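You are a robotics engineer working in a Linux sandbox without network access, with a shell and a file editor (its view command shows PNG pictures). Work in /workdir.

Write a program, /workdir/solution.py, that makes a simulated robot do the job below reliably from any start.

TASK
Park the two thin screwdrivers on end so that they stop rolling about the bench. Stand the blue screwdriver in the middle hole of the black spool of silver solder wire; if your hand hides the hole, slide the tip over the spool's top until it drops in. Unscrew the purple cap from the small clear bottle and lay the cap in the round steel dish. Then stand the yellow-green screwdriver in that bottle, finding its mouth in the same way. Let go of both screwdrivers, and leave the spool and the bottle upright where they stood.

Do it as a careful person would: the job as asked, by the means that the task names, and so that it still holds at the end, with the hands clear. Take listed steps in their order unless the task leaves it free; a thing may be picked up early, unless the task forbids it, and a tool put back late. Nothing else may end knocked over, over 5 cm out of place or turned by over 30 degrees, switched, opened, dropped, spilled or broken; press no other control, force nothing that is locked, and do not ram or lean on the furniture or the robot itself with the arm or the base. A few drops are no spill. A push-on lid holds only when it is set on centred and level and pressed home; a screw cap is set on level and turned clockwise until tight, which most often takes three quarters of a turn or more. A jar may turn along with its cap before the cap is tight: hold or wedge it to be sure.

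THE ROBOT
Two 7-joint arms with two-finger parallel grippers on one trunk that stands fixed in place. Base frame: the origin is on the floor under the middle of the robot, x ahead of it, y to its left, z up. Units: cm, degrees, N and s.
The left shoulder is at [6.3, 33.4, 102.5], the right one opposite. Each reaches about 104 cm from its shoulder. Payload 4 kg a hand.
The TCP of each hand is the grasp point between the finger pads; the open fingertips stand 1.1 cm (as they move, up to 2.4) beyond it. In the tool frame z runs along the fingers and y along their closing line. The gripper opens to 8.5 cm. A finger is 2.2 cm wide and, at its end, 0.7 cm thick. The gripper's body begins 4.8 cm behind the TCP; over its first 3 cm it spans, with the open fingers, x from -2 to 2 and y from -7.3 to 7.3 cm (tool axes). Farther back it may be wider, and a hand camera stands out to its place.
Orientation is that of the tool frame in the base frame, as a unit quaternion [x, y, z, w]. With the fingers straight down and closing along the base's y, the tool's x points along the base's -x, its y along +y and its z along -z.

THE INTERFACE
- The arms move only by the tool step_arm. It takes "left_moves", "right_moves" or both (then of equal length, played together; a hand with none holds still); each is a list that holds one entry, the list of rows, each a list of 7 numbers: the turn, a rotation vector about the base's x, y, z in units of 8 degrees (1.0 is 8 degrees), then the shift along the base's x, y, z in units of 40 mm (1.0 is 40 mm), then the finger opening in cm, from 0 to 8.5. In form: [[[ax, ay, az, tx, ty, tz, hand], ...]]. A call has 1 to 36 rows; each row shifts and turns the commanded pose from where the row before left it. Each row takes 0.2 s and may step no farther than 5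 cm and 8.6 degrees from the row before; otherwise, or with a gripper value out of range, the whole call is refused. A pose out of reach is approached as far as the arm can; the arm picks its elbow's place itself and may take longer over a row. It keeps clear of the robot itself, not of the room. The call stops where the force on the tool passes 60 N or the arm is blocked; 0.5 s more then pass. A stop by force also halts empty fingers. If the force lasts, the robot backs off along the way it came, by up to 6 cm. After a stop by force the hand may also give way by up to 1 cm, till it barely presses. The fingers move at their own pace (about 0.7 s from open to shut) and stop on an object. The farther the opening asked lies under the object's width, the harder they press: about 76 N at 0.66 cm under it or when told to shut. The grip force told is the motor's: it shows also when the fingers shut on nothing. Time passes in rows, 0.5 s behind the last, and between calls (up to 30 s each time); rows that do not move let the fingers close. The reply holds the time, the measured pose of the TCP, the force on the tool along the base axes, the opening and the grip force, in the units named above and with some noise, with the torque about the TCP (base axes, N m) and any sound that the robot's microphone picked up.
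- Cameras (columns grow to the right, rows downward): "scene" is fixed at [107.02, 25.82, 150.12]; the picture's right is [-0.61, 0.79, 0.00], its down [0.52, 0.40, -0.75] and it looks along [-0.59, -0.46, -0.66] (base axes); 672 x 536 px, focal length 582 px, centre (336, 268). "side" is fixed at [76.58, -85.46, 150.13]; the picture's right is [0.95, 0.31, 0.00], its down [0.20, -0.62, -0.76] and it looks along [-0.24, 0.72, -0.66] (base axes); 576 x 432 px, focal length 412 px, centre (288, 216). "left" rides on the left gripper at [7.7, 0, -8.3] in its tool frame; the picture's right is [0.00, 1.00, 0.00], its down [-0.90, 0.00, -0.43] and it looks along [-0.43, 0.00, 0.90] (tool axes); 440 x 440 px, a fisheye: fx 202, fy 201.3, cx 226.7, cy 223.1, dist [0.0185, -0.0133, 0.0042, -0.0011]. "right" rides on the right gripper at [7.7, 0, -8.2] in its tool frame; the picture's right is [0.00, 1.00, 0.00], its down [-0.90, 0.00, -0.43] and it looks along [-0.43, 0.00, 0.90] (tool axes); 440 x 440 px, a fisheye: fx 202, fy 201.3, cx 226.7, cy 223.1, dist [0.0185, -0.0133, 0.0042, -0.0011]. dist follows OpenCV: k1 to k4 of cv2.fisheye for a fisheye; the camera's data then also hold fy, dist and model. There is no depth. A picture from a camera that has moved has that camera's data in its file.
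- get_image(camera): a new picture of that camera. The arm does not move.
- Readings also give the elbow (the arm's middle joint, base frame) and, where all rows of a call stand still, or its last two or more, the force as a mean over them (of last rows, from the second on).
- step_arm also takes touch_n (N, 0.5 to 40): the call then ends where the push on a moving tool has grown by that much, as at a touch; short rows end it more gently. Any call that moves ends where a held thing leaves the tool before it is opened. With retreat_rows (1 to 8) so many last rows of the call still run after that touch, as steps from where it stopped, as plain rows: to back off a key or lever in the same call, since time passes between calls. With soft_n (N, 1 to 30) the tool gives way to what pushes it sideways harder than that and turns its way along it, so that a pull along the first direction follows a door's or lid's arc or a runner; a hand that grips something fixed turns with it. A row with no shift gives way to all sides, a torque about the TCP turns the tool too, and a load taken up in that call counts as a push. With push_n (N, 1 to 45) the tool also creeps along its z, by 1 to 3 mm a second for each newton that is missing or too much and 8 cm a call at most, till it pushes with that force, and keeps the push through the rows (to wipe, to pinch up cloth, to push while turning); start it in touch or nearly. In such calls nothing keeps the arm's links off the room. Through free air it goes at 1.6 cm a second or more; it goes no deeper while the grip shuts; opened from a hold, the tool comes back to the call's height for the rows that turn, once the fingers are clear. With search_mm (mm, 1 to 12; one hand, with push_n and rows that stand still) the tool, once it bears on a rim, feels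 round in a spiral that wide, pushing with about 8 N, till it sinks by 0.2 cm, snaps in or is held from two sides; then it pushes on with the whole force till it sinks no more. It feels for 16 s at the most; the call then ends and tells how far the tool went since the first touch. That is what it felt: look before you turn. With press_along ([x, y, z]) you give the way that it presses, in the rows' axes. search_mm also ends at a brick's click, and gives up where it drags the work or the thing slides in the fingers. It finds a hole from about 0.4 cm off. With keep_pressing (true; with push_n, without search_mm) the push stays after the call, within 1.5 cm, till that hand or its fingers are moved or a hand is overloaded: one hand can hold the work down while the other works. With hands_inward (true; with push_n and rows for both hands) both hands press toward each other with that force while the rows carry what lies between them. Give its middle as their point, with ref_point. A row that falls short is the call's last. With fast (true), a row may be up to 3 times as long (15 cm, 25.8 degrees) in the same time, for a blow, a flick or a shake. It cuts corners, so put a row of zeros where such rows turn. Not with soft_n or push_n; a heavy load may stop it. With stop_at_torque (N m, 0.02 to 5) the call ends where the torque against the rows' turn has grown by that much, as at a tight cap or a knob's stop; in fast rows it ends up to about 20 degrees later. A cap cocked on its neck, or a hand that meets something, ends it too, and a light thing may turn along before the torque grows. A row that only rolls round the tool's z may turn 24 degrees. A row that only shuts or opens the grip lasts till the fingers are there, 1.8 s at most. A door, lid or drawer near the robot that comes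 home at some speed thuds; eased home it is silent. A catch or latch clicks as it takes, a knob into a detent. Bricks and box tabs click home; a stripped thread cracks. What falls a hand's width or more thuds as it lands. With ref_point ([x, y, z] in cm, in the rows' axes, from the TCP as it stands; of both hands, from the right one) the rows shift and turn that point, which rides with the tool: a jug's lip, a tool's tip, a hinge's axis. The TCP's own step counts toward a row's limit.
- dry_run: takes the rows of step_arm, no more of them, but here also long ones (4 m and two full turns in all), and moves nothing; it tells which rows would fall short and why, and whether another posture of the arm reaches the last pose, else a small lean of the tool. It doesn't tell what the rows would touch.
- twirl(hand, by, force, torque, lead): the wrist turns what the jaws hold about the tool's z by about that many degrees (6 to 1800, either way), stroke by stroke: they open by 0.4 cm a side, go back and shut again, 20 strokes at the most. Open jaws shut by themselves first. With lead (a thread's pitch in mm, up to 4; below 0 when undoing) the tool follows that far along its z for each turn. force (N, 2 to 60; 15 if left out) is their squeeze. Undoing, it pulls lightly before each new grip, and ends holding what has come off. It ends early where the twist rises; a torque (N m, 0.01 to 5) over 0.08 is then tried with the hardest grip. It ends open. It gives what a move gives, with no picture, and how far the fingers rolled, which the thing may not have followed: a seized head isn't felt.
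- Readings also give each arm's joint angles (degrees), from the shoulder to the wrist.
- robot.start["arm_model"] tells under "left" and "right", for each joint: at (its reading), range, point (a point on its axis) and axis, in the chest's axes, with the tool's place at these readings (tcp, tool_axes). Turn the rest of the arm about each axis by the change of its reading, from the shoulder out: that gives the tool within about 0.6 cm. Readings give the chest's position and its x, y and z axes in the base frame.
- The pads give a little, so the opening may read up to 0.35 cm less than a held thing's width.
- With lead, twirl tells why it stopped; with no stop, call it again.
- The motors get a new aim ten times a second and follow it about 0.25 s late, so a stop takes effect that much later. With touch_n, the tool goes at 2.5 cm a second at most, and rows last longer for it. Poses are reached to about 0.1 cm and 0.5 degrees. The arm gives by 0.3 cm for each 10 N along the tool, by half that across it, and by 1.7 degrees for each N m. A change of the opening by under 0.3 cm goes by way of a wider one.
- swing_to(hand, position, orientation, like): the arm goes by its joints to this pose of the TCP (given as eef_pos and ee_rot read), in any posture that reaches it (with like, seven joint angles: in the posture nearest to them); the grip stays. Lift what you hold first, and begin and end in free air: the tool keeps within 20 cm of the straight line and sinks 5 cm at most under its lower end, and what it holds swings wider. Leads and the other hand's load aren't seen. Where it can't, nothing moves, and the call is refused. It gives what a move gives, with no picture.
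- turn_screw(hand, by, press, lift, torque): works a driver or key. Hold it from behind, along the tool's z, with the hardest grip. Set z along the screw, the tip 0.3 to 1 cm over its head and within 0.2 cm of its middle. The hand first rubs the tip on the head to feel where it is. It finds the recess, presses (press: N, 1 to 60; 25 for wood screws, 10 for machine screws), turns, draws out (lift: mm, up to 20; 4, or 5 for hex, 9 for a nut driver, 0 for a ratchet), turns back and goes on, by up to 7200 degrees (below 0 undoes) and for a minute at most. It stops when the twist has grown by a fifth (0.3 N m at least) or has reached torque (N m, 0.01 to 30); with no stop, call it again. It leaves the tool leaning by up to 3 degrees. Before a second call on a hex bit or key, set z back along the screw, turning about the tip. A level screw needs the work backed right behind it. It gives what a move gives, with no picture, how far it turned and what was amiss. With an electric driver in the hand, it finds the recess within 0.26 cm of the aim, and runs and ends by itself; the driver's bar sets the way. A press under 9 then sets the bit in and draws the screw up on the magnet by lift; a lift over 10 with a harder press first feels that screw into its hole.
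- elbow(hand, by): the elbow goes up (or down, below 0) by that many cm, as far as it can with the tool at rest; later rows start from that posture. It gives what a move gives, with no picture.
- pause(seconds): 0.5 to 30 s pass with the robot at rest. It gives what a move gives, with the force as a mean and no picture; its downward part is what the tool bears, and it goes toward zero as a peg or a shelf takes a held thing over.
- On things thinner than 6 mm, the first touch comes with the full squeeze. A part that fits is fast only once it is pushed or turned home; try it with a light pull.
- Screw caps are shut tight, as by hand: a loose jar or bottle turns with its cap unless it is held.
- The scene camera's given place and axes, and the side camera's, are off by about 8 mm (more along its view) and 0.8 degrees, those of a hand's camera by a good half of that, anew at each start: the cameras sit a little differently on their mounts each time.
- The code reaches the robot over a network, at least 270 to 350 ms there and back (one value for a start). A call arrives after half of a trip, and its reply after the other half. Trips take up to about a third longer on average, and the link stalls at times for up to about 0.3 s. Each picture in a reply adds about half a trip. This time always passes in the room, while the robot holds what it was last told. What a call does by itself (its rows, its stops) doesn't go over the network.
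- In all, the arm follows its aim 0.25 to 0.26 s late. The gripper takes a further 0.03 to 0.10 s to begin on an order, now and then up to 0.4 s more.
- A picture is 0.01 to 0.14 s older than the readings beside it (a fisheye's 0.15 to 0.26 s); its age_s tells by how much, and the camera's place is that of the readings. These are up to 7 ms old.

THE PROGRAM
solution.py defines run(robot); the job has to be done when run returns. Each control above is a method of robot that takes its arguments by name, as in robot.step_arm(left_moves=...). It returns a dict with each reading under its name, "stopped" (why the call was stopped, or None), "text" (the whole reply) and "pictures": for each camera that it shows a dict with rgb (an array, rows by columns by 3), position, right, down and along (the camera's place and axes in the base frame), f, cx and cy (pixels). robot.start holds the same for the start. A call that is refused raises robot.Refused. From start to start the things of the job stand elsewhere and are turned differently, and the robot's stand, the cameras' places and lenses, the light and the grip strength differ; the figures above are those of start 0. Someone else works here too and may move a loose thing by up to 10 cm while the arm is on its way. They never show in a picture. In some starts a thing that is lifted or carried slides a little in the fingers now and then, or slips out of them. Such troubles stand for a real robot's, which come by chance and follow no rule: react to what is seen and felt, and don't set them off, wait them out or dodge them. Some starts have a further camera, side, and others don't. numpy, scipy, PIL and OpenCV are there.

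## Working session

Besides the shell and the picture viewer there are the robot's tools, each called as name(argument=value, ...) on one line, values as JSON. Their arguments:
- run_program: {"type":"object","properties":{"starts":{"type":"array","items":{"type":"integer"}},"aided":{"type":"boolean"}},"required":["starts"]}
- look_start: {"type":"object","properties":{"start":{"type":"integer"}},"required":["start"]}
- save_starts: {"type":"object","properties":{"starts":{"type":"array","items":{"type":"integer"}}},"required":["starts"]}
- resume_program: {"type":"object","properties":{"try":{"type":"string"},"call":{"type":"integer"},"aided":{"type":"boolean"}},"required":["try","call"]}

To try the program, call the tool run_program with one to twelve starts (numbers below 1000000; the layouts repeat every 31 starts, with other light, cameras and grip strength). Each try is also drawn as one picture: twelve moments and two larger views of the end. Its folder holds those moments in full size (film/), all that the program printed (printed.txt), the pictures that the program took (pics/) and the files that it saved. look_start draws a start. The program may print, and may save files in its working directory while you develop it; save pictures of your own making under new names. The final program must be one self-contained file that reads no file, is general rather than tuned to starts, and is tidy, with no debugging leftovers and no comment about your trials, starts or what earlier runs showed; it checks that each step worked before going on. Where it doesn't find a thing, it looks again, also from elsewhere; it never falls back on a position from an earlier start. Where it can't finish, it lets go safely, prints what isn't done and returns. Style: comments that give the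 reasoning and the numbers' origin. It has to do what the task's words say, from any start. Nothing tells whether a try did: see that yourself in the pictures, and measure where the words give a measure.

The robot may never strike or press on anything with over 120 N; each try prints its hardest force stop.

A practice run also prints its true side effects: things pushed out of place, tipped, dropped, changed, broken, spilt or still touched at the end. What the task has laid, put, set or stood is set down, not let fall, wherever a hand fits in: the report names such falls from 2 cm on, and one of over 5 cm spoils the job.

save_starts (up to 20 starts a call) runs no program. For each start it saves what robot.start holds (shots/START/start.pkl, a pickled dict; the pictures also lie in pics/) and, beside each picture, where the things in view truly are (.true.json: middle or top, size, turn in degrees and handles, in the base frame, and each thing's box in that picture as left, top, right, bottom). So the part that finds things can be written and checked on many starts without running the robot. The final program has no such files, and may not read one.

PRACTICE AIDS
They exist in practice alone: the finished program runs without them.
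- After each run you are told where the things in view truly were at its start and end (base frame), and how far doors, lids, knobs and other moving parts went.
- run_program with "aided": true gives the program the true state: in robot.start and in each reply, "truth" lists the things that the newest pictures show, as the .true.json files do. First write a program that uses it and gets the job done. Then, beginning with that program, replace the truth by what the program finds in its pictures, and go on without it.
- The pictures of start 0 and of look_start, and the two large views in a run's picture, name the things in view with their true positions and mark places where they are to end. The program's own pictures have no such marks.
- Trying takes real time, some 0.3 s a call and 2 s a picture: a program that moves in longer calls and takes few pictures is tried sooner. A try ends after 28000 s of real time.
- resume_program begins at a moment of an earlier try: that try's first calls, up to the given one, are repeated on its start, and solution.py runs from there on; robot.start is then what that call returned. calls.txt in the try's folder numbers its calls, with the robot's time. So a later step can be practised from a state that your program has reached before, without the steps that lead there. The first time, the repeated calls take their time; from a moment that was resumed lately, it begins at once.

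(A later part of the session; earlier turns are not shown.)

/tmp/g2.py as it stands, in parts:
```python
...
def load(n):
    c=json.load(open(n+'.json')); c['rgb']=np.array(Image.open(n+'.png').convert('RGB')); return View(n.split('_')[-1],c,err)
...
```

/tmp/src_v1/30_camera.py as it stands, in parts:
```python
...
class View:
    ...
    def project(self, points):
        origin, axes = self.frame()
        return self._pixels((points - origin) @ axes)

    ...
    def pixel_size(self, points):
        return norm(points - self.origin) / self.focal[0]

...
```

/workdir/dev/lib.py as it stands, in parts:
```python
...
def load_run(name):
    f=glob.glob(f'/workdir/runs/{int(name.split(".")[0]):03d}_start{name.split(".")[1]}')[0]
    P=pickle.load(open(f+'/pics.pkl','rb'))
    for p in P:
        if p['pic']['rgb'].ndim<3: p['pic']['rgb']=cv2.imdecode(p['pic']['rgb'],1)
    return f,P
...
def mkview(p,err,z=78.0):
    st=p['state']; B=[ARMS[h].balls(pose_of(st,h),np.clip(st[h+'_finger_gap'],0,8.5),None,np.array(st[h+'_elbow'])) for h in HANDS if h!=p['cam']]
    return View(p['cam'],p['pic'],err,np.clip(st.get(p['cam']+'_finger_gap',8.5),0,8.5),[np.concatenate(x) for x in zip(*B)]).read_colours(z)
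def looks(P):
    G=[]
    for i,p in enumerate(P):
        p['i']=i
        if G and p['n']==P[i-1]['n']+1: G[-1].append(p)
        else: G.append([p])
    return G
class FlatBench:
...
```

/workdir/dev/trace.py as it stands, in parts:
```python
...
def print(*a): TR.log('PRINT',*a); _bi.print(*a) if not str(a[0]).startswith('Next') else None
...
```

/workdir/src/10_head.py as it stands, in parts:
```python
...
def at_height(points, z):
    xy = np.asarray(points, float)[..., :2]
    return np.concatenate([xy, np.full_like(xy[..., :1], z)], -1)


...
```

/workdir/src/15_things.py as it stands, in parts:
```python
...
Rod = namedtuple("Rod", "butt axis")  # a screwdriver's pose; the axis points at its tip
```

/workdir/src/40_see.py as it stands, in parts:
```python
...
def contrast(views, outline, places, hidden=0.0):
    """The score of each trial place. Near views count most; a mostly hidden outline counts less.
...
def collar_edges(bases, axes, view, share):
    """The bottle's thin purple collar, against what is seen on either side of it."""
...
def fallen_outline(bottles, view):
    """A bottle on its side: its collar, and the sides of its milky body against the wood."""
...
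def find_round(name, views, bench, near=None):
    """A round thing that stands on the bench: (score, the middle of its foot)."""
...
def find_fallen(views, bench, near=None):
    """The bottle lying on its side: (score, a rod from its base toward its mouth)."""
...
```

```bash
cd /workdir && sed -n 251,700p src/70_job.py
```

```text
        return grasp.pose.swung(turn, planned.butt).shifted(seen.butt - planned.butt)

    def seize(self, name, hand, widths, gap):
        """Shut the fingers on a thing. Unless they stop between these widths, open them to `gap` and draw back."""
        body = self.body
        if not widths[0] < body.grip(hand, 0) < widths[1]:
            body.grip(hand, gap)
            body.shift(hand, PICK_RISE * UP)
            raise Setback(f"the fingers missed the {label(name)}")
        del self.scene.things[name]

    def touch_down(self, hand, spot):
        """Lower the load, slowly on the last stretch, until it meets the ground at about this pose."""
        body = self.body
        if not body.follow(hand, spot.shifted(0.8 * UP), 0.3, touch=2.5):
            body.follow(hand, spot.shifted(-1.0 * UP), 0.08, touch=2.5)
        body.shift(hand, 0.12 * UP)

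    def lay_down(self, hand, spots, opening):
        """Set the load down at the first of these poses that can be reached, or else on open bench near by."""
        body, scene, arm = self.body, self.scene, self.body.arms[hand]
        spots = spots + plan_putting_by(arm, scene.room(), scene.bench, body.aim[hand], body.load[hand])[:15:3]
        for spot in spots:
            if scene.go(hand, arm.drawn_in(spot.shifted(3.0 * UP)), [spot]):
                break
        else:
            spot = Pose(at_height(body.pose(hand).p, scene.bench.z + 1.5), body.pose(hand).r)
        self.touch_down(hand, spot)
        laid_at = body.pose(hand)
        body.grip(hand, body.gap(hand) + 0.5)
        body.grip(hand, opening)
        body.shift(hand, PICK_RISE * UP)
        return laid_at

    # ---- screwdrivers

    def stand(self, driver):
        """Stand a lying screwdriver in its holder, or first lay it where a hand can do that."""
        scene, arms = self.scene, self.body.arms
        room, rod, foot = scene.room(driver), scene.things[driver], scene.things[driver.holder]
        favour = plan_lean(arms, room) if driver is BLUE else None
        grasp, spot = plan_direct(arms, room, driver, rod, foot, favour), None
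        if grasp is None or grasp.score < POOR_PLAN:
            is_free = scene.bench.bare_spots(scene.look(*HANDS), driver, rod)
            grasp, spot = plan_relay(arms, room, driver, rod, foot, favour, is_free) or (grasp, None)
        points = rod_points(driver, rod) - scene.things["dish"]
        under_rim = DISH_FLOOR_RADIUS < norm(points).min() < DISH_RADIUS and points[:, 2].max() < 1.5
        if (grasp is None or under_rim) and self.drag_free(driver):  # lifting it from there would tip the dish
            return
        if grasp is None:
            raise Setback(f"no hand can get at the {driver.name}")
        picked_at = self.pick(driver, grasp)
        try:
            self.body.shift(grasp.hand, 3.0 * UP, 0.7)
            if spot is None:
                self.insert(driver, grasp.hand, grasp.rod, favour)
        finally:
            if self.body.load[grasp.hand] is not None:
                laid_at = self.lay_down(grasp.hand, [picked_at] if spot is None else [spot, picked_at], PICK_GAP)
                scene.things[driver] = rod_in_room(laid_at, grasp.rod)

    def straddle(self, driver, grasp, gap):
        """Bring the open fingers down to the bench on either side of a lying screwdriver."""
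        body, hand = self.body, grasp.hand
        pose = self.reach_for(driver, grasp, gap)
        body.creep(hand, joined([pose.shifted(2.5 * UP), pose.shifted(0.6 * UP)]))
        # The handle is too thin to trust the heights: feel for the bench, then ease off it.
        body.follow(hand, pose.shifted(-0.6 * UP), 0.07, touch=2.5)
        if body.aim[hand].p[2] > pose.p[2] + 0.3:
            body.shift(hand, PICK_RISE * UP)
            raise Setback(f"the fingers came down on something beside the {driver.name}")
        body.follow(hand, Pose(at_height(pose.p, body.aim[hand].p[2] + 0.1), pose.r), 0.1)
        body.grip(hand, 2 * driver.radius + 0.6)

    def pick(self, driver, grasp):
        """Pinch a lying screwdriver by its handle; returns the pose that it was taken at."""
        self.straddle(driver, grasp, PICK_GAP)
        self.seize(driver, grasp.hand, 2 * driver.radius + np.array([-0.35, 0.35]), PICK_GAP)
        self.body.load[grasp.hand] = rod_balls(driver, grasp.rod)
        return self.body.aim[grasp.hand]

    def drag_free(self, driver):
        """Draw a hemmed-in screwdriver over the bench into the open. Tells whether there was a way."""
        body, scene = self.body, self.scene
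        plan = plan_drag(body.arms, scene.room(driver), scene.bench, driver, scene.things[driver])
        if plan is None:
            return False
        grasp, way = plan
        self.straddle(driver, grasp, DRAG_GAP)
        try:
            body.grip(grasp.hand, 0)
            body.shift(grasp.hand, way + 0.1 * UP, 0.5, touch=4.0)
        finally:
            body.grip(grasp.hand, DRAG_GAP)
            body.shift(grasp.hand, PICK_RISE * UP)
        scene.things[driver] = scene.things[driver]._replace(butt=scene.things[driver].butt + way)
        return True

    def insert(self, driver, hand, held, favour):
        """Carry a held screwdriver to its holder, lower it until it stands, and let go."""
        body, scene = self.body, self.scene
        if driver.holder == "bottle":
            self.upend(driver, hand, held)
        stance, misses = None, 0
        for _ in range(8):
            if stance is None:
                before, assumed = scene.things[driver.holder], held
                stance = self.take_stance(driver, hand, held, favour)
            held = self.measure(driver, hand, held)
            if held is None:
                raise Setback(f"the {driver.name} and the {driver.holder} can't both be made out")
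            foot = scene.things[driver.holder]
            if norm(foot - before) > MOVED or angle_between(held.axis, assumed.axis) > 3.5:
                stance = None
                continue
            poses = standing_poses(driver, held, foot, stance)
            if tip_height(driver, rod_in_room(poses.down, held), foot) > 1.8:
                raise Setback(f"the {driver.name} is held too low to be set down")
            body.follow(hand, body.arms[hand].drawn_in(poses.hover), 0.5, 2.0)
            try:
                if self.lower(driver, hand, poses, feel_about=misses > 0):
                    # It may have turned in the fingers, or the holder may have been moved: look before letting go.
                    rod = rod_in_room(body.pose(hand), self.measure(driver, hand, held) or held)
                    if passes_hole(driver, rod, scene.things[driver.holder]):
                        self.let_go(driver, hand, held, poses)
                        return
            finally:
                if body.load[hand] is not None:
                    out = meet_height(body.aim[hand].p, poses.hover.p - poses.down.p, poses.hover.p[2])
                    body.shift(hand, out - body.aim[hand].p, 0.7)
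            misses += 1
        raise Setback(f"the {driver.name} does not go into the {driver.holder}")

    def upend(self, driver, hand, held):
        """Turn a screwdriver upright close over the bench, if there is room for that."""
        body, scene = self.body, self.scene
        arm, room, foot, start = body.arms[hand], scene.room(), scene.things[driver.holder], body.aim[hand]
        for stance in plan_standing(arm, room, driver, held, foot, start, None)[:1]:
            hover = standing_poses(driver, held, foot, stance).hover
            for pose in plan_upending(arm, room, scene.bench, driver, held, start, hover)[:20:4]:
                if body.travel(hand, pose, room, scene.bench):
                    return

    def take_stance(self, driver, hand, held, favour):
        """Hold the screwdriver over its hole, with the other hand's camera watching from the side."""
        body, scene = self.body, self.scene
        foot = scene.things[driver.holder]
        stances = plan_standing(body.arms[hand], scene.room(), driver, held, foot, body.aim[hand], favour)
        for stance in stances[:30:2]:
            hover, *onward = standing_poses(driver, held, foot, stance)
            if scene.go(hand, hover, onward):
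                hole = middle_of(driver.holder, foot)
                scene.watch(OTHER[hand], [hole, hole + (HOVER + 5.5) * UP], onward, hover.r[:, 1])
                return stance
        raise Setback(f"the {driver.name} can't be turned upright as it is held")

    def measure(self, driver, hand, held):
        """Find the holder anew, and the screwdriver in the hand: its rod in tool axes, or None.

        The fingers hide the tip from their own camera, so that is left to the other cameras.
        """
        own, *others = self.scene.look(hand, OTHER[hand])
        score, held = find_held(driver, others, self.body.pose(hand), held)
        # The fingers tell that it is there, so a lower score will do.
        if not self.scene.recognise(driver.holder, [own, *others]) or score < 0.7 * FOUND:
            return None
        self.body.load[hand] = rod_balls(driver, held)
        return held

    def lower(self, driver, hand, poses, feel_about):
        """Lower the tip into the hole as far as it goes. Tells whether that was all the way."""
        body, down = self.body, poses.down
        way = unit(down.p - poses.hover.p)
        beyond = min(0.9, finger_room(driver, down, self.scene.things[driver.holder]))

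        def sink(goal):
            if not body.follow(hand, goal.shifted(-1.0 * way), 0.25, touch=2.0):
                body.follow(hand, goal.shifted(beyond * way), 0.07, touch=2.0)
            return body.aim[hand].p[2] - down.p[2] < 1.2

        if sink(down):
            return True
        on_top = abs(poses.hover.p[2] - body.aim[hand].p[2] - HOVER) < 0.9
        offset = self.slide_in(hand, HOLDER_BORE[driver.holder]) if feel_about and on_top else None
        return offset is not None and sink(down.shifted(offset))

    def slide_in(self, hand, bore):
        """Slide the tip over a holder's top in widening rings; returns where it drops in, from where it began."""
        body = self.body
        start = body.aim[hand].shifted(0.15 * UP)  # eased off, so that the light holder isn't dragged along
        for offset in np.vstack([0.9 * bore * CIRCLE[::4], 1.8 * bore * CIRCLE[::2]]):
            body.follow(hand, start.shifted(offset), 0.3)
            if not body.follow(hand, start.shifted(offset - 0.7 * UP), 0.1, touch=1.5):
                return offset
            body.follow(hand, start.shifted(offset), 0.3)
        return None

    def let_go(self, driver, hand, held, poses):
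        """Release a screwdriver that stands in its holder, and draw back."""
        body, scene = self.body, self.scene
        body.follow(hand, poses.rest.shifted(body.aim[hand].p - poses.down.p + 0.08 * UP), 0.2, 1.5)
        body.grip(hand, 2 * driver.radius + 0.45)
        scene.record(driver, rod_in_room(body.pose(hand), held), True)
        body.grip(hand, 2.2)
        body.grip(hand, LET_GO_GAP)
        body.shift(hand, poses.away.p - poses.rest.p, 0.7)
        scene.recognise(driver, scene.look(*HANDS))

    # ---- the bottle and its cap

    def right_bottle(self):
        """Stand the bottle up again where it stood."""
        body, scene = self.body, self.scene
        foot = scene.things.pop("bottle")
        try:
            plan = plan_righting(body.arms, scene.room("fallen bottle"), scene.things["fallen bottle"], foot)
            if plan is None:
                raise Setback("no hand can stand the bottle up")
            grasp, stand = plan
            hand, pose = grasp.hand, self.reach_for("fallen bottle", grasp, HOLD_GAP)
            body.creep(hand, joined([pose.shifted(3.8 * UP), pose]))
            body.grip(hand, 2 * BOTTLE_RADIUS + 0.6)
            self.seize("fallen bottle", hand, 2 * BOTTLE_RADIUS + np.array([-0.5, 0.5]), HOLD_GAP)
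            body.load[hand] = bottle_balls(grasp.rod)
            body.shift(hand, 3.0 * UP, 0.7)
            self.lay_down(hand, [stand, pose], HOLD_GAP)
        finally:
            scene.things["bottle"] = foot

    def uncap(self):
        """Hold the bottle, unscrew its cap and lay that in the dish."""
        body, scene = self.body, self.scene
        plan = self.reach_for_bottle()
        holder, turner = plan.holder, plan.turner
        outside = body.aim[holder]
        scene.busy.add(holder)
        try:
            # The bottle is too light to be felt, so the hand closes in by sight.
            for back in (HOLD_BACK / 2, 0):
                body.creep(holder, bottle_grip(scene.things["bottle"], *plan.hold).backed(back))
                scene.refresh(scene.look(holder), "bottle")
            body.grip(holder, 2 * BOTTLE_RADIUS + 0.6)
            if abs(body.grip(holder, 2 * BOTTLE_RADIUS - 1.3) - 2 * BOTTLE_RADIUS) > 0.5:
                raise Setback("the fingers missed the bottle")
            cap = self.unscrew(plan)
        finally:
            scene.busy.clear()
            body.grip(holder, body.gap(holder) + 0.7)
            body.grip(holder, HOLD_GAP)
            body.follow(holder, outside, 1.0)
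        self.lay_in_dish(turner, cap)

    def reach_for_bottle(self):
        """Bring one hand up to the bottle, by a plan that the other hand can follow as well."""
        body, scene = self.body, self.scene
        foot = scene.things["bottle"]
        tried = set()
        for plan in plan_uncapping(body.arms, scene.room("bottle"), foot, scene.things["dish"]):
            if len(tried) < 8 and (plan.holder, plan.hold) not in tried:
                tried.add((plan.holder, plan.hold))
                hold = bottle_grip(foot, *plan.hold)
                body.grip(plan.holder, HOLD_GAP)
                if scene.approach(plan.holder, hold.backed(HOLD_BACK), [hold], "bottle"):
                    return plan
        raise Setback("the two hands can't get at the bottle together")

    def unscrew(self, plan):
        """Turn the cap anticlockwise, stroke by stroke, until it lifts off; returns its middle in tool axes."""
        body, scene, hand = self.body, self.scene, plan.turner
        turns = np.arange(0.0, plan.stroke + 1, 5)

        def grips(middle):
            return cap_grip(middle, plan.first + turns, plan.lean, plan.spin)

        def cap_middle():
            return scene.things["bottle"] + (CAP_TOP - CAP_HEIGHT / 2) * UP

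        body.grip(hand, CAP_GAP)
        stroke = grips(cap_middle())
        above = body.arms[hand].drawn_in(stroke.pick(0).shifted(CAP_RISE * UP))
        if not scene.approach(hand, above, [stroke.pick(k) for k in range(0, len(turns), 2)], "bottle"):
            raise Setback("there is no way to the cap")
        middle = cap_middle()
        body.follow(hand, grips(middle).pick(0).shifted(2.4 * UP), 1.0)
        body.creep(hand, grips(middle).pick(0))
        try:
            for _ in range(int(900 / plan.stroke)):  # such caps take less than two turns
                body.grip(hand, 2 * CAP_RADIUS - 1.1)
                if abs(body.gap(hand) - 2 * CAP_RADIUS) > 0.5:
                    raise Setback("the fingers missed the cap")
                start = body.aim[hand]
                body.follow(hand, grips(middle).shifted(np.outer(THREAD_LEAD * turns / 360, UP)), 1.0, 6.0)
                if self.lifts_off(hand):
                    cap = (middle - start.p) @ start.r
                    body.grip(hand, 0)
                    body.load[hand] = np.array([[*cap, CAP_RADIUS + 0.1]])
                    scene.capped = False
                    return cap
                middle = middle + THREAD_LEAD * plan.stroke / 360 * UP
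                body.grip(hand, CAP_LET_GO)
                body.follow(hand, grips(middle).pick(slice(None, None, -1)))
            raise Setback("the cap does not come off")
        finally:
            if body.load[hand] is None:
                body.grip(hand, CAP_GAP)
            body.shift(hand, 3.0 * UP, 0.5)

    def lifts_off(self, hand):
        """Pull lightly on the cap. While the thread holds, 0.6 cm takes 4 N or more, as both arms give."""
        body = self.body
        start = body.aim[hand]
        for rise in (0.3, 0.6, 0.9, 1.2):
            body.follow(hand, start.shifted(rise * UP), 0.15)
            if body.force(hand)[2] < -3.0:
                body.follow(hand, start, 0.3)
                return False
        return True

    def fetch_cap(self):
        """Pick up a cap that lies outside the dish, and lay it in."""
        body, scene = self.body, self.scene
        grasp = plan_cap_pick(body.arms, scene.room("cap"), scene.things["cap"], scene.things["dish"])
        if grasp is None:
            raise Setback("no hand can get at the cap")
        hand, pose = grasp.hand, self.reach_for("cap", grasp, CAP_GAP)
        cap = (scene.things["cap"] + CAP_HEIGHT / 2 * UP - pose.p) @ pose.r
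        body.creep(hand, joined([body.arms[hand].drawn_in(pose.shifted(3.8 * UP)), pose]))
        self.seize("cap", hand, (CAP_HEIGHT - 0.5, 2 * CAP_RADIUS + 0.6), CAP_GAP)  # it may lie on its side
        body.load[hand] = np.array([[*cap, CAP_RADIUS + 0.1]])
        body.shift(hand, 3.0 * UP, 0.7)
        self.lay_in_dish(hand, cap)

    def lay_in_dish(self, hand, cap):
        """Set a held cap down on the dish's floor; `cap` is its middle in tool axes."""
        body, scene = self.body, self.scene
        other = OTHER[hand]
        body.travel(other, body.park_pose(other), scene.room())
        for _ in range(4):
            dish = scene.things["dish"]
            spots = [spot for _, spot in plan_dish(body.arms[hand], scene.room(), body.aim[hand], cap, dish)[:40:4]]
            spot = next((spot for spot in spots if scene.go(hand, spot.shifted(OVER_DISH * UP), [spot])), None)
            if not scene.recognise("dish", scene.look(*HANDS)):
                scene.watch(other, [middle_of("dish", dish)])
            elif spot is not None and norm(scene.things["dish"] - dish) < 1.0:
                if self.set_cap_down(hand, cap, spot.shifted(scene.things["dish"] - dish)):
                    return
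        raise Setback("there is no way into the dish")

    def set_cap_down(self, hand, cap, spot):
        """Lower the cap till it touches, and let go if that is on the dish's floor. Tells whether it was."""
        body, scene = self.body, self.scene
        try:
            self.touch_down(hand, spot.shifted(DISH_FLOOR * UP))
            scene.recognise("dish", scene.look(*HANDS))
            off = body.aim[hand].point(cap) - scene.things["dish"]
            if norm(off[:2]) > DISH_FLOOR_RADIUS - CAP_RADIUS or off[2] > CAP_HEIGHT / 2 + DISH_FLOOR + 1.5:
                return False
            scene.things["cap"] = at_height(body.aim[hand].point(cap), scene.bench.z)
            body.grip(hand, CAP_LET_GO)
            return True
        finally:
            body.follow(hand, body.arms[hand].drawn_in(spot.shifted(OVER_DISH * UP)), 1.0)

    # ---- the whole

    def cap_in_dish(self):
        things = self.scene.things
        return "cap" in things and "dish" in things and norm(things["cap"] - things["dish"]) < DISH_FLOOR_RADIUS

    def open_steps(self):
        """What is still to do as things were last seen, in the task's order: (in words, how)."""
        scene = self.scene
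        steps = [("fallen bottle" not in scene.things, "stand the fallen bottle up again", self.right_bottle),
                 (BLUE in scene.standing, "stand the blue screwdriver in the spool", lambda: self.stand(BLUE)),
                 (not scene.capped, "unscrew the cap", self.uncap),
                 (self.cap_in_dish(), "lay the cap in the dish", self.fetch_cap),
                 (GREEN in scene.standing, "stand the yellow-green screwdriver in the bottle", lambda: self.stand(GREEN))]
        return [(words, action) for done, words, action in steps if not done]

    def empty_hands(self):
        for hand in HANDS:
            if self.body.load[hand] is not None:
                self.lay_down(hand, [], self.body.gap(hand) + 1.5)

    def work(self):
        """Survey the bench and do the first open step, until none is left. The survey is each step's check."""
        scene = self.scene
        tries, setbacks = Counter(), Counter()
        while max(tries.values(), default=0) < 16 and max(setbacks.values(), default=0) < 10:
            tries[len(self.open_steps())] += 1
            try:
                if scene.bench is None:
                    scene.get_ready()
                self.empty_hands()
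                scene.survey()
                if not self.open_steps():
                    return
                words, action = self.open_steps()[0]
                print(f"Next: {words}.")
                action()
                scene.whim = 0.0
            except MISHAPS as setback:
                print(f"Setback: {setback}.")
                # The more often the same thing has gone wrong, the more the next plan may differ.
                scene.whim = 1.5 * min(setbacks[str(setback)], 3)
                setbacks[str(setback)] += 1

    def finish(self):
        """Leave the hands empty and clear, and tell what is not done."""
        try:
            if self.scene.bench is not None:
                self.empty_hands()
                self.scene.park()
        except MISHAPS as setback:
            print(f"The hands may not be clear: {setback}.")
        undone = "; ".join(words for words, _ in self.open_steps())
        print(f"Not done: {undone}." if undone else "Done: both screwdrivers stand and the cap lies in the dish.")


def run(robot):
    job = Job(robot)
    job.work()
    job.finish()
```

```bash
cd /workdir && cat /tmp/t.py; cat dev/lib.py; ls runs | tail -30; ls dev
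```

```text
exec(open('/workdir/dev/lib.py').read())
f,P=load_run('20.80'); err=pickle.load(open(f+'/err.pkl','rb'))
for g in looks(P):
    if g[0]['i']<80 or len(g)<2: continue
    V=[mkview(p,err) for p in g]; t=time.time(); s,r=find_fallen(V,FlatBench())
    print(g[0]['i'],g[0]['tag'],'%.2f'%s,None if r is None else (r.butt+5.6*r.axis,round(heading(r.axis))),g[0]['truth']['small clear bottle']['centre'],'%.1fs'%(time.time()-t),'open %.2f'%find_round('open bottle',V,FlatBench())[0])
import glob,json,pickle,time
for _f in sorted(glob.glob('/workdir/src/*.py')): exec(compile(open(_f).read(),_f,'exec'))
np.set_printoptions(precision=2,suppress=True,linewidth=170)
def truth_things(th):
    T={}
    for n,D in(('blue screwdriver',BLUE),('green screwdriver',GREEN)):
        ax=level(th[n]['yaw']-90); T[D]=Rod(np.array(th[n]['centre'])-ax*D.length/2,ax)
    for n,k in(('solder spool','spool'),('small clear bottle','bottle'),('steel parts dish','dish')): T[k]=at_height(th[n]['centre'],78)
    return T
def load_start(s):
    d=pickle.load(open(f'/workdir/shots/{s}/start.pkl','rb')); th={}
    for c in d['pictures']:
        for t in json.load(open(f'/workdir/shots/{s}/pics/000_{c}.true.json'))['things']: th[t['name']]=t
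    return d,truth_things(th)
import os
def load_run(name):
    f=glob.glob(f'/workdir/runs/{int(name.split(".")[0]):03d}_start{name.split(".")[1]}')[0]
    P=pickle.load(open(f+'/pics.pkl','rb'))
    for p in P:
        if p['pic']['rgb'].ndim<3: p['pic']['rgb']=cv2.imdecode(p['pic']['rgb'],1)
    return f,P
_M=pickle.load(open('/workdir/shots/0/start.pkl','rb')); ARMS={h:Arm(_M['arm_model'][h],np.array(_M['chest position'])) for h in HANDS}
def pose_of(st,h): return Pose(np.array(st[h+'_eef_pos'],float),Rotation.from_quat(st[h+'_ee_rot']).as_matrix())
def mkview(p,err,z=78.0):
    st=p['state']; B=[ARMS[h].balls(pose_of(st,h),np.clip(st[h+'_finger_gap'],0,8.5),None,np.array(st[h+'_elbow'])) for h in HANDS if h!=p['cam']]
    return View(p['cam'],p['pic'],err,np.clip(st.get(p['cam']+'_finger_gap',8.5),0,8.5),[np.concatenate(x) for x in zip(*B)]).read_colours(z)
def looks(P):
    G=[]
    for i,p in enumerate(P):
        p['i']=i
        if G and p['n']==P[i-1]['n']+1: G[-1].append(p)
        else: G.append([p])
    return G
class FlatBench:
    z=78.0
    def holds(s,p): return np.ones(p.shape[:-1],bool)
016_start49
016_start50
017_start35
017_start41
017_start43
017_start44
017_start45
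017_start48
018_start62
018_start63
018_start64
018_start65
018_start66
018_start67
018_start68
018_start69
018_start70
018_start71
018_start72
018_start73
019_start74
019_start75
019_start76
019_start77
020_start78
020_start79
020_start80
020_start81
020_start93
020_start94
aided1.py
base.py
build.sh
cam.py
crop.py
dbg.py
draw.py
exp1.py
exp2.py
exp3.py
exp4.py
exp5.py
exp6.py
exp7.py
exp8.py
exp8r.py
exp9.py
held.py
layouts.py
lib.py
mock.py
mock2.sh
mont.py
noside.py
plantest.py
scenA.py
scenB.py
seetest.py
seetest2.py
seg.sh
show.py
showlay.py
sub.py
tr.sh
trace.py
```

```bash
cd /workdir && cat dev/exp8.py dev/exp8r.py dev/scenA.py dev/scenB.py dev/trace.py dev/build.sh
```

```text
# all logged looks, without the side camera: scores and errors of near finds
exec(open('/workdir/dev/lib.py').read())
import sys
R={}
def add(k,s,e,name,i): R.setdefault(k,[]).append((s,e,name,i))
for name in sys.argv[1:]:
    f,P=load_run(name); err=pickle.load(open(f+'/err.pkl','rb'))
    for g in looks(P):
        T=g[-1]['truth']; tag=g[0]['tag']
        if tag in('start','get_ready') or len(T)<6 or len(g)<4: continue
        if any(norm(np.array(T[k]['centre'])-g[0]['truth'].get(k,T[k])['centre'])>.3 for k in T): continue
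        V=[mkview(p,err) for p in g if p['cam']!='side']; W=truth_things(T); lid=np.array(T['lid']['centre'])
        capped=norm(lid-W['bottle']-10.5*UP)<1
        for k,t in(('spool',W['spool']),('dish',W['dish']),('capped bottle' if capped else 'open bottle',W['bottle']))+((('cap',at_height(lid,78)),) if lid[2]<80 and tag=='survey' else ()):
            s,p=find_round(k,V,FlatBench(),t); add((k,tag),s,9 if p is None else norm(p-t),name,g[0]['i'])
        for D,n in((BLUE,'blue screwdriver'),(GREEN,'green screwdriver')):
            c=np.array(T[n]['centre'])
            if c[2]<78.8 and tag in('survey','pick'):
                s,p=find_lying(D,V,FlatBench(),c); add((D.colour,tag),s,9 if p is None else norm((p.butt-W[D].butt)[:2]),name,g[0]['i'])
                if not(D is GREEN and capped): add((D.colour+' notstanding',tag),-find_standing(D,V,W[D.holder])[0],0,name,g[0]['i'])
            elif c[2]>82 and tag=='survey': add((D.colour+' standing',tag),find_standing(D,V,W[D.holder])[0],0,name,g[0]['i'])
pickle.dump(R,open('/tmp/exp8_%s.pkl'%sys.argv[1],'wb'))
import glob,pickle,numpy as np
np.set_printoptions(precision=2,suppress=True)
R={}
for f in glob.glob('/tmp/exp8_*.pkl'):
    for k,v in pickle.load(open(f,'rb')).items(): R.setdefault(k,[]).extend(v)
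for k in sorted(R):
    a=np.array([r[:2] for r in R[k]]); print(*k,len(a),'score',np.percentile(a[:,0],[0,5,25,50]),'err',np.percentile(a[:,1],[50,90,100]),*R[k][a[:,0].argmin()][2:],*R[k][a[:,1].argmax()][2:])

# dev: staged mishaps -- a wrong aim at the holes, the cap put beside the dish, the green one put under the dish's rim
_ONCE=set()
def _once(k): return not (k in _ONCE or _ONCE.add(k))
_lower=Job.lower
def _lower2(s,driver,hand,poses,feel_about):
    if _once((driver.colour,1)) or _once((driver.colour,2)):
        off=level(40)*(1.25 if driver is BLUE else 1.42)
        poses=Standing(*[p.shifted(off) for p in poses]); s.body.follow(hand,poses.hover,0.5)
    r=_lower(s,driver,hand,poses,feel_about); print('lower',driver.colour,feel_about,r); return r
Job.lower=_lower2
_lay=Job.lay_in_dish
def _lay2(s,hand,cap):
    if not _once('cap'): return _lay(s,hand,cap)
    b,sc=s.body,s.scene; b.travel(OTHER[hand],b.park_pose(OTHER[hand]),sc.room())
    P=level_grid((56,78),(-35,5),78.95,2).reshape(-1,3); ps=pose_with(np.array([b.aim[hand].r]*len(P)),cap,P)
    k=(np.minimum(sc.room().distance(P),sc.bench.edge_distance(P))-99*(b.arms[hand].slack(ps)<.5)).argmax()
    s.lay_down(hand,[ps.pick(k)],CAP_LET_GO); print('cap put at',P[k])
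Job.lay_in_dish=_lay2
_stand=Job.stand
def _stand2(s,driver):
    if driver is BLUE or 'under' in _ONCE: return _stand(s,driver)
    b,sc=s.body,s.scene; rod=sc.things[driver]; dish=sc.things['dish']; arm=b.arms['right']; room=sc.room(driver); best=None
    for g in grasps('right',arm,room,driver,rod,13.0,range(-50,1,10))[:10]:
        for a in range(20,200,15):
            for sg in(-1,1):
                ax=level(a+90*sg); butt=at_height(dish,rod.butt[2])+6.3*level(a)-4.8*ax
                p=g.pose.swung(rot_z(heading(ax)-heading(rod.axis)),rod.butt).shifted(butt-rod.butt); ps=joined([p,p.shifted(3.5*level(a))])
                line=rod_points(driver,Rod(butt+3.5*level(a),ax))
                v=g.score+min(rate(arm,Room(78,room.things,0,.8),[(ps,1.8)],None,True))+min(room.without('dish').distance(line).min(),sc.bench.edge_distance(line).min(),4)*3-np.abs(arm.joints(p)-arm.joints(g.pose)).sum()/200
                if best is None or v>best[0]: best=(v,g,ps)
    _ONCE.add('under')
    if best is None or not np.isfinite(best[0]): print('cannot stage'); return
    v,g,ps=best; s.straddle(driver,g,PICK_GAP); print('shaft gap',b.grip('right',0)); b.shift('right',3*UP,.7); del sc.things[driver]
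    cl=Body.check_loads; Body.check_loads=lambda s:0; b.load['right']=rod_balls(driver,g.rod)
    try:
        print('go',sc.go('right',ps.pick(1).shifted(3*UP))); b.follow('right',ps.pick(1).shifted(.2*UP),.3,touch=3.0); b.follow('right',ps.pick(0).shifted(.2*UP),.3)
        b.grip('right',1.8); b.shift('right',6*UP)
    finally: Body.check_loads=cl
Job.stand=_stand2

# dev: staged -- beliefs shifted as if things had been moved; the green one put under the dish's rim
_ONCE=set()
def _once(k): return not (k in _ONCE or _ONCE.add(k))
def _falsify(sc,name):
    old=sc.things[name]; r={'spool':2.7,'bottle':2.4,'dish':7.4}[name]; P=old+7*CIRCLE
    v=np.minimum(np.minimum(sc.room(name).distance(P),sc.bench.edge_distance(P))-r,3)+CHANCE.random(len(P))-9*(P[:,0]>80)
    sc.things[name]=P[v.argmax()]; print('falsified',name,P[v.argmax()]-old)
_ins=Job.insert
def _ins2(s,driver,*a):
    if _once(driver.holder): _falsify(s.scene,driver.holder)
    return _ins(s,driver,*a)
Job.insert=_ins2
_unc=Job.uncap
def _unc2(s):
    if _once('u'): _falsify(s.scene,'bottle')
    return _unc(s)
Job.uncap=_unc2
_lay=Job.lay_in_dish
def _lay2(s,*a):
    if _once('d'): _falsify(s.scene,'dish')
    return _lay(s,*a)
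Job.lay_in_dish=_lay2
_stand=Job.stand
def _stand2(s,driver):
    if driver is BLUE or 'under' in _ONCE: return _stand(s,driver)
    b,sc=s.body,s.scene; rod=sc.things[driver]; dish=sc.things['dish']; arm=b.arms['right']; room=sc.room(driver); best=None
    for g in grasps('right',arm,room,driver,rod,12.0,range(-50,1,10))[:10]:
        for a in range(20,200,15):
            for sg in(-1,1):
                ax=level(a+90*sg); butt=at_height(dish,rod.butt[2])+6.6*level(a)-4.8*ax
                p=g.pose.swung(rot_z(heading(ax)-heading(rod.axis)),rod.butt).shifted(butt-rod.butt); ps=joined([p,p.shifted(3.5*level(a))])
                line=rod_points(driver,Rod(butt+3.5*level(a),ax))
                v=g.score+min(rate(arm,Room(78,room.things,0,.8),[(ps,1.8)],None,True))+min(room.without('dish').distance(line).min(),sc.bench.edge_distance(line).min(),4)*3-np.abs(arm.joints(p)-arm.joints(g.pose)).sum()/200
                if best is None or v>best[0]: best=(v,g,ps)
    _ONCE.add('under')
    if best is None or not np.isfinite(best[0]): print('cannot stage'); return
    v,g,ps=best; s.straddle(driver,g,PICK_GAP); print('shaft gap',b.grip('right',0)); b.shift('right',3*UP,.7); del sc.things[driver]
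    cl=Body.check_loads; Body.check_loads=lambda s:0; b.load['right']=rod_balls(driver,g.rod)
    try:
        print('go',sc.go('right',ps.pick(1).shifted(3*UP))); b.follow('right',ps.pick(1).shifted(.2*UP),.3,touch=3.0); b.follow('right',ps.pick(0).shifted(.2*UP),.3)
        b.grip('right',1.8); b.shift('right',6*UP)
    finally: Body.check_loads=cl
Job.stand=_stand2


# ---- development only
import pickle as _pk, time as _tm, builtins as _bi, traceback as _tb
np.set_printoptions(precision=2,suppress=True,linewidth=170)
class Tracer:
    def __init__(s,robot):
        s.r=robot; s.start=robot.start; s.Refused=robot.Refused; s.n=0; s.truth={}; s.pics=[]; s.last=robot.start; s.f=open('trace.txt','w'); s.tag='start'; s.h_='left'; s.note(robot.start)
        for c,p in robot.start.get('pictures',{}).items(): s.keep(c,p)
    def note(s,r):
        for t in r.get('truth',[]) or []:
            if t['name'] not in('blue screwdriver','green screwdriver','lid','solder spool','small clear bottle','steel parts dish'): continue
            o=s.truth.get(t['name'])
            if o and 'centre' in t and 'centre' in o and norm(np.array(o['centre'])-t['centre'])>0.25 and (t['foot_top_z'][0]<78.7): s.log('    TRUTH',t['name'],o['centre'],'->',t['centre'],t.get('yaw'),t.get('tilt'))
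            s.truth[t['name']]=t
    def keep(s,c,p):
        p=dict(p); p['rgb']=cv2.imencode('.png',p['rgb'])[1]
        s.pics.append(dict(n=s.n,cam=c,pic=p,tag=s.tag,truth=dict(s.truth),state={k:v for k,v in s.last.items() if k not in('pictures','truth')}))
    def log(s,*a): _bi.print(f'[{s.n}]',*a,file=s.f,flush=True)
    def save(s): _pk.dump(s.pics,open('pics.pkl','wb'))
    def __getattr__(s,name):
        def call(**k):
            try: r=getattr(s.r,name)(**k)
            except s.r.Refused as e:
                s.n+=1; s.log(name,'REFUSED',e); raise
            s.n+=1; s.note(r)
            if name=='get_image': s.keep(k['camera'],r['pictures'][k['camera']])
            elif name=='pause' and k['seconds']==0.5: s.last=r
            elif name=='dry_run':
                if 'every row' not in r['text']: s.log('  dry',r['text'][:250])
            else:
                s.last=r; h=k.get('hand') or ('left' if 'left_moves' in k else 'right' if 'right_moves' in k else s.h_); s.h_=h
                ex=[l for l in r['text'].split('\n') if not l.startswith(('left_','right_','time','chest')) and 'joints allow' not in l]
                F=max(norm(np.array(r[x+'_ft_force'])) for x in HANDS)
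                s.log(' ',name[:5],h[0],len(k[h+'_moves'][0]) if h+'_moves' in k else '',k.get('touch_n',''),'t',r['time'],r[h+'_eef_pos'],'F',r.get(h+'_mean force',r[h+'_ft_force']),'g',r[h+'_finger_gap'],'q',[round(x) for x in r[h+'_joint angles']],f'BIGF {F:.0f}' if F>9 else '',' | '.join(ex).replace('; the commanded pose now lies on the row\'s line, as far along as the tool got','')[:230])
            return r
        return call
def _fmt(x):
    if isinstance(x,Driver): return x.colour
    if isinstance(x,Pose): return f'P{x.p}z{x.r[...,2]}'
    if isinstance(x,(tuple,list)): return '('+' '.join(_fmt(y) for y in x[:8])+')'
    if isinstance(x,View): return x.name[:2]
    if isinstance(x,(float,np.floating)): return f'{x:.2f}'
    return str(x) if isinstance(x,(str,int,bool,np.bool_,np.ndarray,type(None))) else '.'
def _wrap(owner,name,tag=False,args=True):
    f=owner[name] if isinstance(owner,dict) else getattr(owner,name)
    def g(*a,**k):
        if tag: old=TR.tag; TR.tag=name; TR.log('>>',name,_fmt(a[1:]) if args else '')
        t=_tm.process_time()
        try: r=f(*a,**k)
        finally:
            if tag: TR.tag=old
        if name=='look': TR.log('  pics',len(TR.pics)-len(r),_fmt(r),TR.tag)
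        elif name=='find': TR.log('   find',_fmt(a[1]),'near' if len(a)>3 and a[3] is not None else 'all',_fmt(r))
        elif name in('take_stance','reach_for_bottle'): TR.log('  ',name,_fmt(r))
        elif not tag: TR.log('  ',name,_fmt(r[:1] if isinstance(r,list) else r),'%.1fs'%(_tm.process_time()-t))
        return r
    owner.__setitem__(name,g) if isinstance(owner,dict) else setattr(owner,name,g)
for _n in ('upend','right_bottle','drag_free','pick','lay_down','insert','take_stance','lower','slide_in','let_go','measure','set_cap_down','uncap','reach_for_bottle','unscrew','fetch_cap','lay_in_dish'): _wrap(Job,_n,True,False)
for _n in ('get_ready','survey','close_look'): _wrap(Scene,_n,True,False)
for _n in ('look','find','watch','go'): _wrap(Scene,_n)
for _n in ('calibrate','rough_height','find_held','find_standing','plan_lean','plan_relay','plan_drag','plan_righting','plan_direct','plan_cap_pick'): _wrap(globals(),_n)
def print(*a): TR.log('PRINT',*a); _bi.print(*a) if not str(a[0]).startswith('Next') else None
_run=run; _init=Body.__init__
def _binit(s,r): _init(s,r); globals()['BODY']=s
Body.__init__=_binit
def run(robot):
    global TR; TR=Tracer(robot)
    try: _run(TR)
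    except Exception: TR.log('CRASH',_tb.format_exc()); raise
    finally: TR.save(); _pk.dump(BODY.camera_errors,open('err.pkl','wb')); _bi.print('calls',TR.n,'pics',len(TR.pics),'cpu %.0f'%_tm.process_time())
cd /workdir && cat src/*.py dev/trace.py $@ > solution.py && python3 - <<'P'
import ast,builtins,symtable
src=open('solution.py').read(); g={}; exec(compile(src,'s','exec'),g)
def walk(t):
    for s in t.get_symbols():
        if s.is_global() and s.is_referenced() and s.get_name() not in g and not hasattr(builtins,s.get_name()) and s.get_name() not in('TR','BODY'): print('UNDEFINED',s.get_name(),'in',t.get_name())
    for c in t.get_children(): walk(c)
walk(symtable.symtable(src,'s','exec'))
P
```

```bash
cd /workdir && cat > /tmp/t.py <<'E'
exec(open('/workdir/dev/lib.py').read())
import sys
def parts(V,r):
    B=Rod(r.butt[None],r.axis[None]); o=[]
    for v in V:
        c=contrast([v],lambda p,view: collar_edges(*B,view,1.0),np.zeros((1,3)))[0]
        b=contrast([v],lambda p,view: [e._replace(share=.5) for e in fallen_outline(B,view)[2:]],np.zeros((1,3)))[0]
        o.append('%s %.2f/%.2f'%(v.name[:2],c,b))
    return ' '.join(o)
for name in sys.argv[1:]:
    f,P=load_run(name); err=pickle.load(open(f+'/err.pkl','rb'))
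    foot=at_height(P[0]['truth']['small clear bottle']['centre'],78)
    for g in looks(P):
        if g[0]['tag'] not in('survey','close_look') or len(g)<3: continue
        V=[mkview(p,err) for p in g if p['cam']!='side']; t=time.time(); s,r=find_fallen(V,FlatBench(),foot)
        so,po=find_round('open bottle',V,FlatBench(),foot)
        print(name,g[0]['i'],g[0]['tag'][:5],'%.2f'%s,None if r is None else (r.butt+5.6*r.axis)[:2],g[0]['truth']['small clear bottle']['centre'],'' if r is None else parts(V,r),'%.1fs'%(time.time()-t),'open %.2f'%so, '' if po is None else [round(contrast([v],open_outline,po[None])[0],2) for v in V])
E
python3 /tmp/t.py 20.80 18.62 18.63 18.64 18.65 2>&1 | sed 's/np.float64//g'
```

```text
20.80 13 surve 0.39 [59.06 -6.78] [59.1, -9.8, 83.6] le 0.01/0.12 ri 0.16/0.86 sc 0.12/0.79 0.6s open 0.22 [(-0.03), (0.33), (0.26)]
20.80 22 surve 0.40 [59.1  -6.74] [59.1, -9.8, 83.6] le 0.01/0.14 ri 0.17/0.87 sc 0.13/0.80 0.7s open 0.24 [(0.08), (0.33), (0.24)]
20.80 40 surve 0.40 [59.08 -6.72] [59.1, -9.8, 83.6] le 0.00/0.13 ri 0.18/0.88 sc 0.13/0.80 0.6s open 0.23 [(-0.01), (0.33), (0.28)]
20.80 46 surve 0.41 [59.07 -6.67] [59.1, -9.8, 83.6] le 0.00/0.15 ri 0.19/0.90 sc 0.13/0.80 0.5s open 0.23 [(0.03), (0.33), (0.25)]
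20.80 55 surve 0.41 [59.08 -6.65] [59.1, -9.8, 83.6] le 0.01/0.16 ri 0.18/0.89 sc 0.13/0.80 0.5s open 0.23 [(-0.04), (0.34), (0.29)]
20.80 64 surve 0.41 [59.08 -6.65] [59.1, -9.8, 83.6] le -0.00/0.14 ri 0.18/0.89 sc 0.13/0.81 0.5s open 0.22 [(-0.04), (0.34), (0.28)]
20.80 89 surve 0.39 [58.78 -8.19] [58.9, -9.8, 83.6] le 0.00/0.10 ri 0.29/0.83 sc 0.03/0.83 0.5s open 0.68 [(0.53), (0.77), (0.68)]
20.80 98 surve 0.37 [58.82 -8.19] [58.9, -9.8, 83.6] le -0.00/0.09 ri 0.25/0.82 sc 0.03/0.79 0.5s open 0.67 [(0.53), (0.75), (0.69)]
20.80 107 surve 0.40 [58.79 -8.19] [58.9, -9.8, 83.6] le 0.00/0.10 ri 0.32/0.83 sc 0.04/0.86 0.5s open 0.67 [(0.5), (0.8), (0.64)]
20.80 116 surve 0.53 [54.82 -3.16] [54.9, -3.3, 80.4] le 0.26/0.45 ri 0.23/0.90 sc 0.19/0.99 0.2s open 0.00 
20.80 119 close 0.48 [54.81 -3.2 ] [54.9, -3.3, 80.4] le 0.25/0.47 ri 0.30/0.57 sc 0.21/0.99 0.2s open 0.00 
20.80 122 close 0.53 [54.82 -3.1 ] [54.9, -3.3, 80.4] le 0.24/0.53 ri 0.05/0.97 sc 0.22/1.00 0.2s open 0.00 
20.80 141 surve 0.52 [54.82 -3.16] [54.9, -3.3, 80.4] le 0.22/0.46 ri 0.21/0.91 sc 0.18/0.99 0.2s open 0.00 
20.80 144 close 0.60 [54.91 -3.22] [54.9, -3.3, 80.4] le 0.20/0.51 ri 0.49/0.96 sc 0.17/0.99 0.2s open 0.16 [(-0.01), (0.25), (0.0)]
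20.80 147 close 0.49 [54.8 -3.1] [54.9, -3.3, 80.4] le 0.21/0.46 ri 0.00/0.00 sc 0.21/0.98 0.2s open 0.00 
18.62 14 surve 0.29 [ 49.21 -28.31] [55.7, -22.7, 83.6] le -0.00/0.60 ri -0.00/0.73 sc 0.17/0.47 0.4s open 0.38 [(0.0), (0.44), (0.32)]
18.62 38 surve 0.32 [ 67.48 -11.07] [55.7, -22.7, 83.6] le 0.22/0.91 ri 0.02/0.56 sc 0.00/0.48 0.5s open 0.38 [(0.09), (0.44), (0.32)]
18.62 68 surve 0.32 [ 67.42 -11.16] [55.7, -22.7, 83.6] le 0.22/0.93 ri 0.02/0.56 sc 0.02/0.45 0.5s open 0.81 [(0.02), (0.76), (0.86)]
18.62 80 surve 0.32 [ 67.41 -11.75] [55.7, -22.7, 83.6] le 0.27/0.93 ri 0.01/0.59 sc -0.00/0.43 0.5s open 0.80 [(0.02), (0.74), (0.85)]
18.62 104 surve 0.32 [ 67.46 -11.09] [55.7, -22.7, 83.6] le 0.22/0.93 ri 0.01/0.57 sc -0.00/0.47 0.4s open 0.71 [(0.0), (0.65), (0.76)]
18.62 108 close 0.32 [67.56 -9.92] [55.7, -22.7, 83.6] le -0.08/0.67 ri 0.01/0.88 sc 0.07/0.47 0.5s open 0.80 [(0.0), (0.84), (0.74)]
18.63 14 surve 0.38 [ 82.33 -12.  ] [81.6, -25.1, 83.6] le -0.00/0.85 ri 0.01/0.64 sc -0.00/0.82 0.6s open 0.25 [(0.09), (0.28), (0.29)]
18.63 38 surve 0.37 [ 83.91 -12.96] [81.6, -25.1, 83.6] le 0.24/0.82 ri 0.01/0.59 sc 0.00/0.68 0.7s open 0.25 [(0.06), (0.28), (0.29)]
18.63 68 surve 0.36 [ 83.99 -13.05] [81.5, -25.3, 83.6] le 0.25/0.82 ri -0.00/0.57 sc -0.00/0.68 0.6s open 0.70 [(0.24), (0.79), (0.78)]
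18.63 92 surve 0.37 [ 82.67 -11.8 ] [81.5, -25.3, 83.6] le -0.10/0.90 ri 0.01/0.51 sc 0.01/0.89 0.6s open 0.56 [(0.22), (0.63), (0.62)]
18.63 96 close 0.38 [ 82.19 -13.02] [81.5, -25.3, 83.6] le 0.00/0.64 ri 0.08/0.82 sc 0.00/0.79 0.5s open 0.69 [(0.21), (0.82), (0.59)]
18.64 14 surve 0.28 [ 75.47 -17.61] [73.5, -19.5, 83.6] le 0.00/0.17 ri 0.24/0.95 sc 0.00/0.19 0.7s open 0.22 [(0.1), (0.26), (0.23)]
18.64 30 surve 0.28 [ 75.5  -17.62] [73.5, -19.5, 83.6] le -0.00/0.18 ri 0.23/0.96 sc 0.01/0.20 0.7s open 0.22 [(0.08), (0.26), (0.23)]
18.64 54 surve 0.28 [ 75.5  -17.64] [73.5, -19.5, 83.6] le 0.01/0.17 ri 0.23/0.95 sc -0.00/0.20 0.6s open 0.23 [(0.11), (0.27), (0.23)]
18.64 84 surve 0.27 [ 75.37 -17.56] [73.5, -19.6, 83.6] le 0.01/0.18 ri 0.11/0.87 sc 0.00/0.31 0.5s open 0.61 [(0.27), (0.68), (0.68)]
18.64 88 close 0.32 [ 74.6  -16.35] [73.5, -19.6, 83.6] le 0.01/0.31 ri 0.32/0.73 sc 0.00/0.19 0.5s open 0.74 [(0.27), (0.89), (0.68)]
18.64 112 surve 0.26 [ 75.6  -17.54] [73.5, -19.6, 83.6] le 0.01/0.17 ri 0.03/0.97 sc 0.01/0.25 0.5s open 0.53 [(0.26), (0.55), (0.61)]
18.64 116 close 0.32 [ 74.47 -16.45] [73.5, -19.6, 83.6] le 0.01/0.33 ri 0.32/0.73 sc 0.01/0.16 0.5s open 0.63 [(0.27), (0.74), (0.6)]
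18.64 120 close 0.34 [ 74.65 -16.32] [73.5, -19.6, 83.6] le 0.01/0.31 ri 0.34/0.73 sc 0.00/0.21 0.5s open 0.64 [(0.27), (0.76), (0.59)]
18.65 14 surve 0.26 [ 85.48 -18.07] [81.6, -20.0, 83.6] le 0.01/0.12 ri 0.24/1.00 sc 0.00/0.09 0.6s open 0.23 [(0.13), (0.23), (0.28)]
18.65 26 surve 0.26 [ 85.42 -18.19] [81.6, -20.0, 83.6] le 0.00/0.13 ri 0.23/1.00 sc 0.01/0.08 0.7s open 0.24 [(0.13), (0.24), (0.3)]
18.65 50 surve 0.26 [ 85.59 -18.14] [81.6, -20.0, 83.6] le -0.02/0.12 ri 0.24/1.00 sc 0.01/0.08 0.6s open 0.23 [(0.09), (0.24), (0.28)]
18.65 80 surve 0.26 [ 83.5  -19.12] [81.5, -20.0, 83.6] le -0.00/0.17 ri 0.27/0.88 sc -0.00/0.11 0.5s open 0.66 [(0.24), (0.66), (0.83)]
18.65 104 surve 0.25 [ 83.77 -18.91] [81.5, -20.0, 83.6] le -0.01/0.18 ri 0.15/0.96 sc 0.00/0.08 0.5s open 0.56 [(0.28), (0.51), (0.74)]
18.65 108 close 0.35 [ 83.46 -17.41] [81.5, -20.0, 83.6] le -0.00/0.20 ri 0.37/0.75 sc 0.00/0.20 0.5s open 0.68 [(0.24), (0.77), (0.7)]
18.65 112 close 0.35 [ 83.73 -17.12] [81.5, -20.0, 83.6] le -0.01/0.20 ri 0.40/0.75 sc -0.01/0.20 0.5s open 0.68 [(0.26), (0.76), (0.69)]
```

```bash
cd /workdir && cat > /tmp/t2.py <<'E'
exec(open('/workdir/dev/lib.py').read())
f,P=load_run('20.80'); err=pickle.load(open(f+'/err.pkl','rb'))
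foot=at_height(P[0]['truth']['small clear bottle']['centre'],78)
T=[]
for g in looks(P):
    if g[0]['i'] not in (116,119,144): continue
    V=[mkview(p,err) for p in g if p['cam']!='side']; s,r=find_fallen(V,FlatBench(),foot); B=Rod(r.butt[None],r.axis[None])
    row=[]
    for v in V:
        c=v.project(r.butt+6*r.axis); h=int(9/v.pixel_size(r.butt+6*r.axis)); k=300/(2*h)
        M=np.array([[k,0,-k*(c[0]-h)],[0,k,-k*(c[1]-h)]]); im=cv2.warpAffine(v.rgb,M,(300,300),flags=cv2.INTER_CUBIC).clip(0,255).astype(np.uint8)
        for q in v.project(collar_edges(*B,v,1.0)[0].inside[0]): cv2.circle(im,tuple((M@[*q,1]).astype(int)),1,(255,255,0),-1)
        row.append(im)
    T.append(np.hstack(row))
cv2.imwrite('/tmp/fb.png',np.vstack(T)[...,::-1])
E
python3 /tmp/t2.py
```

```text
(no output)
```

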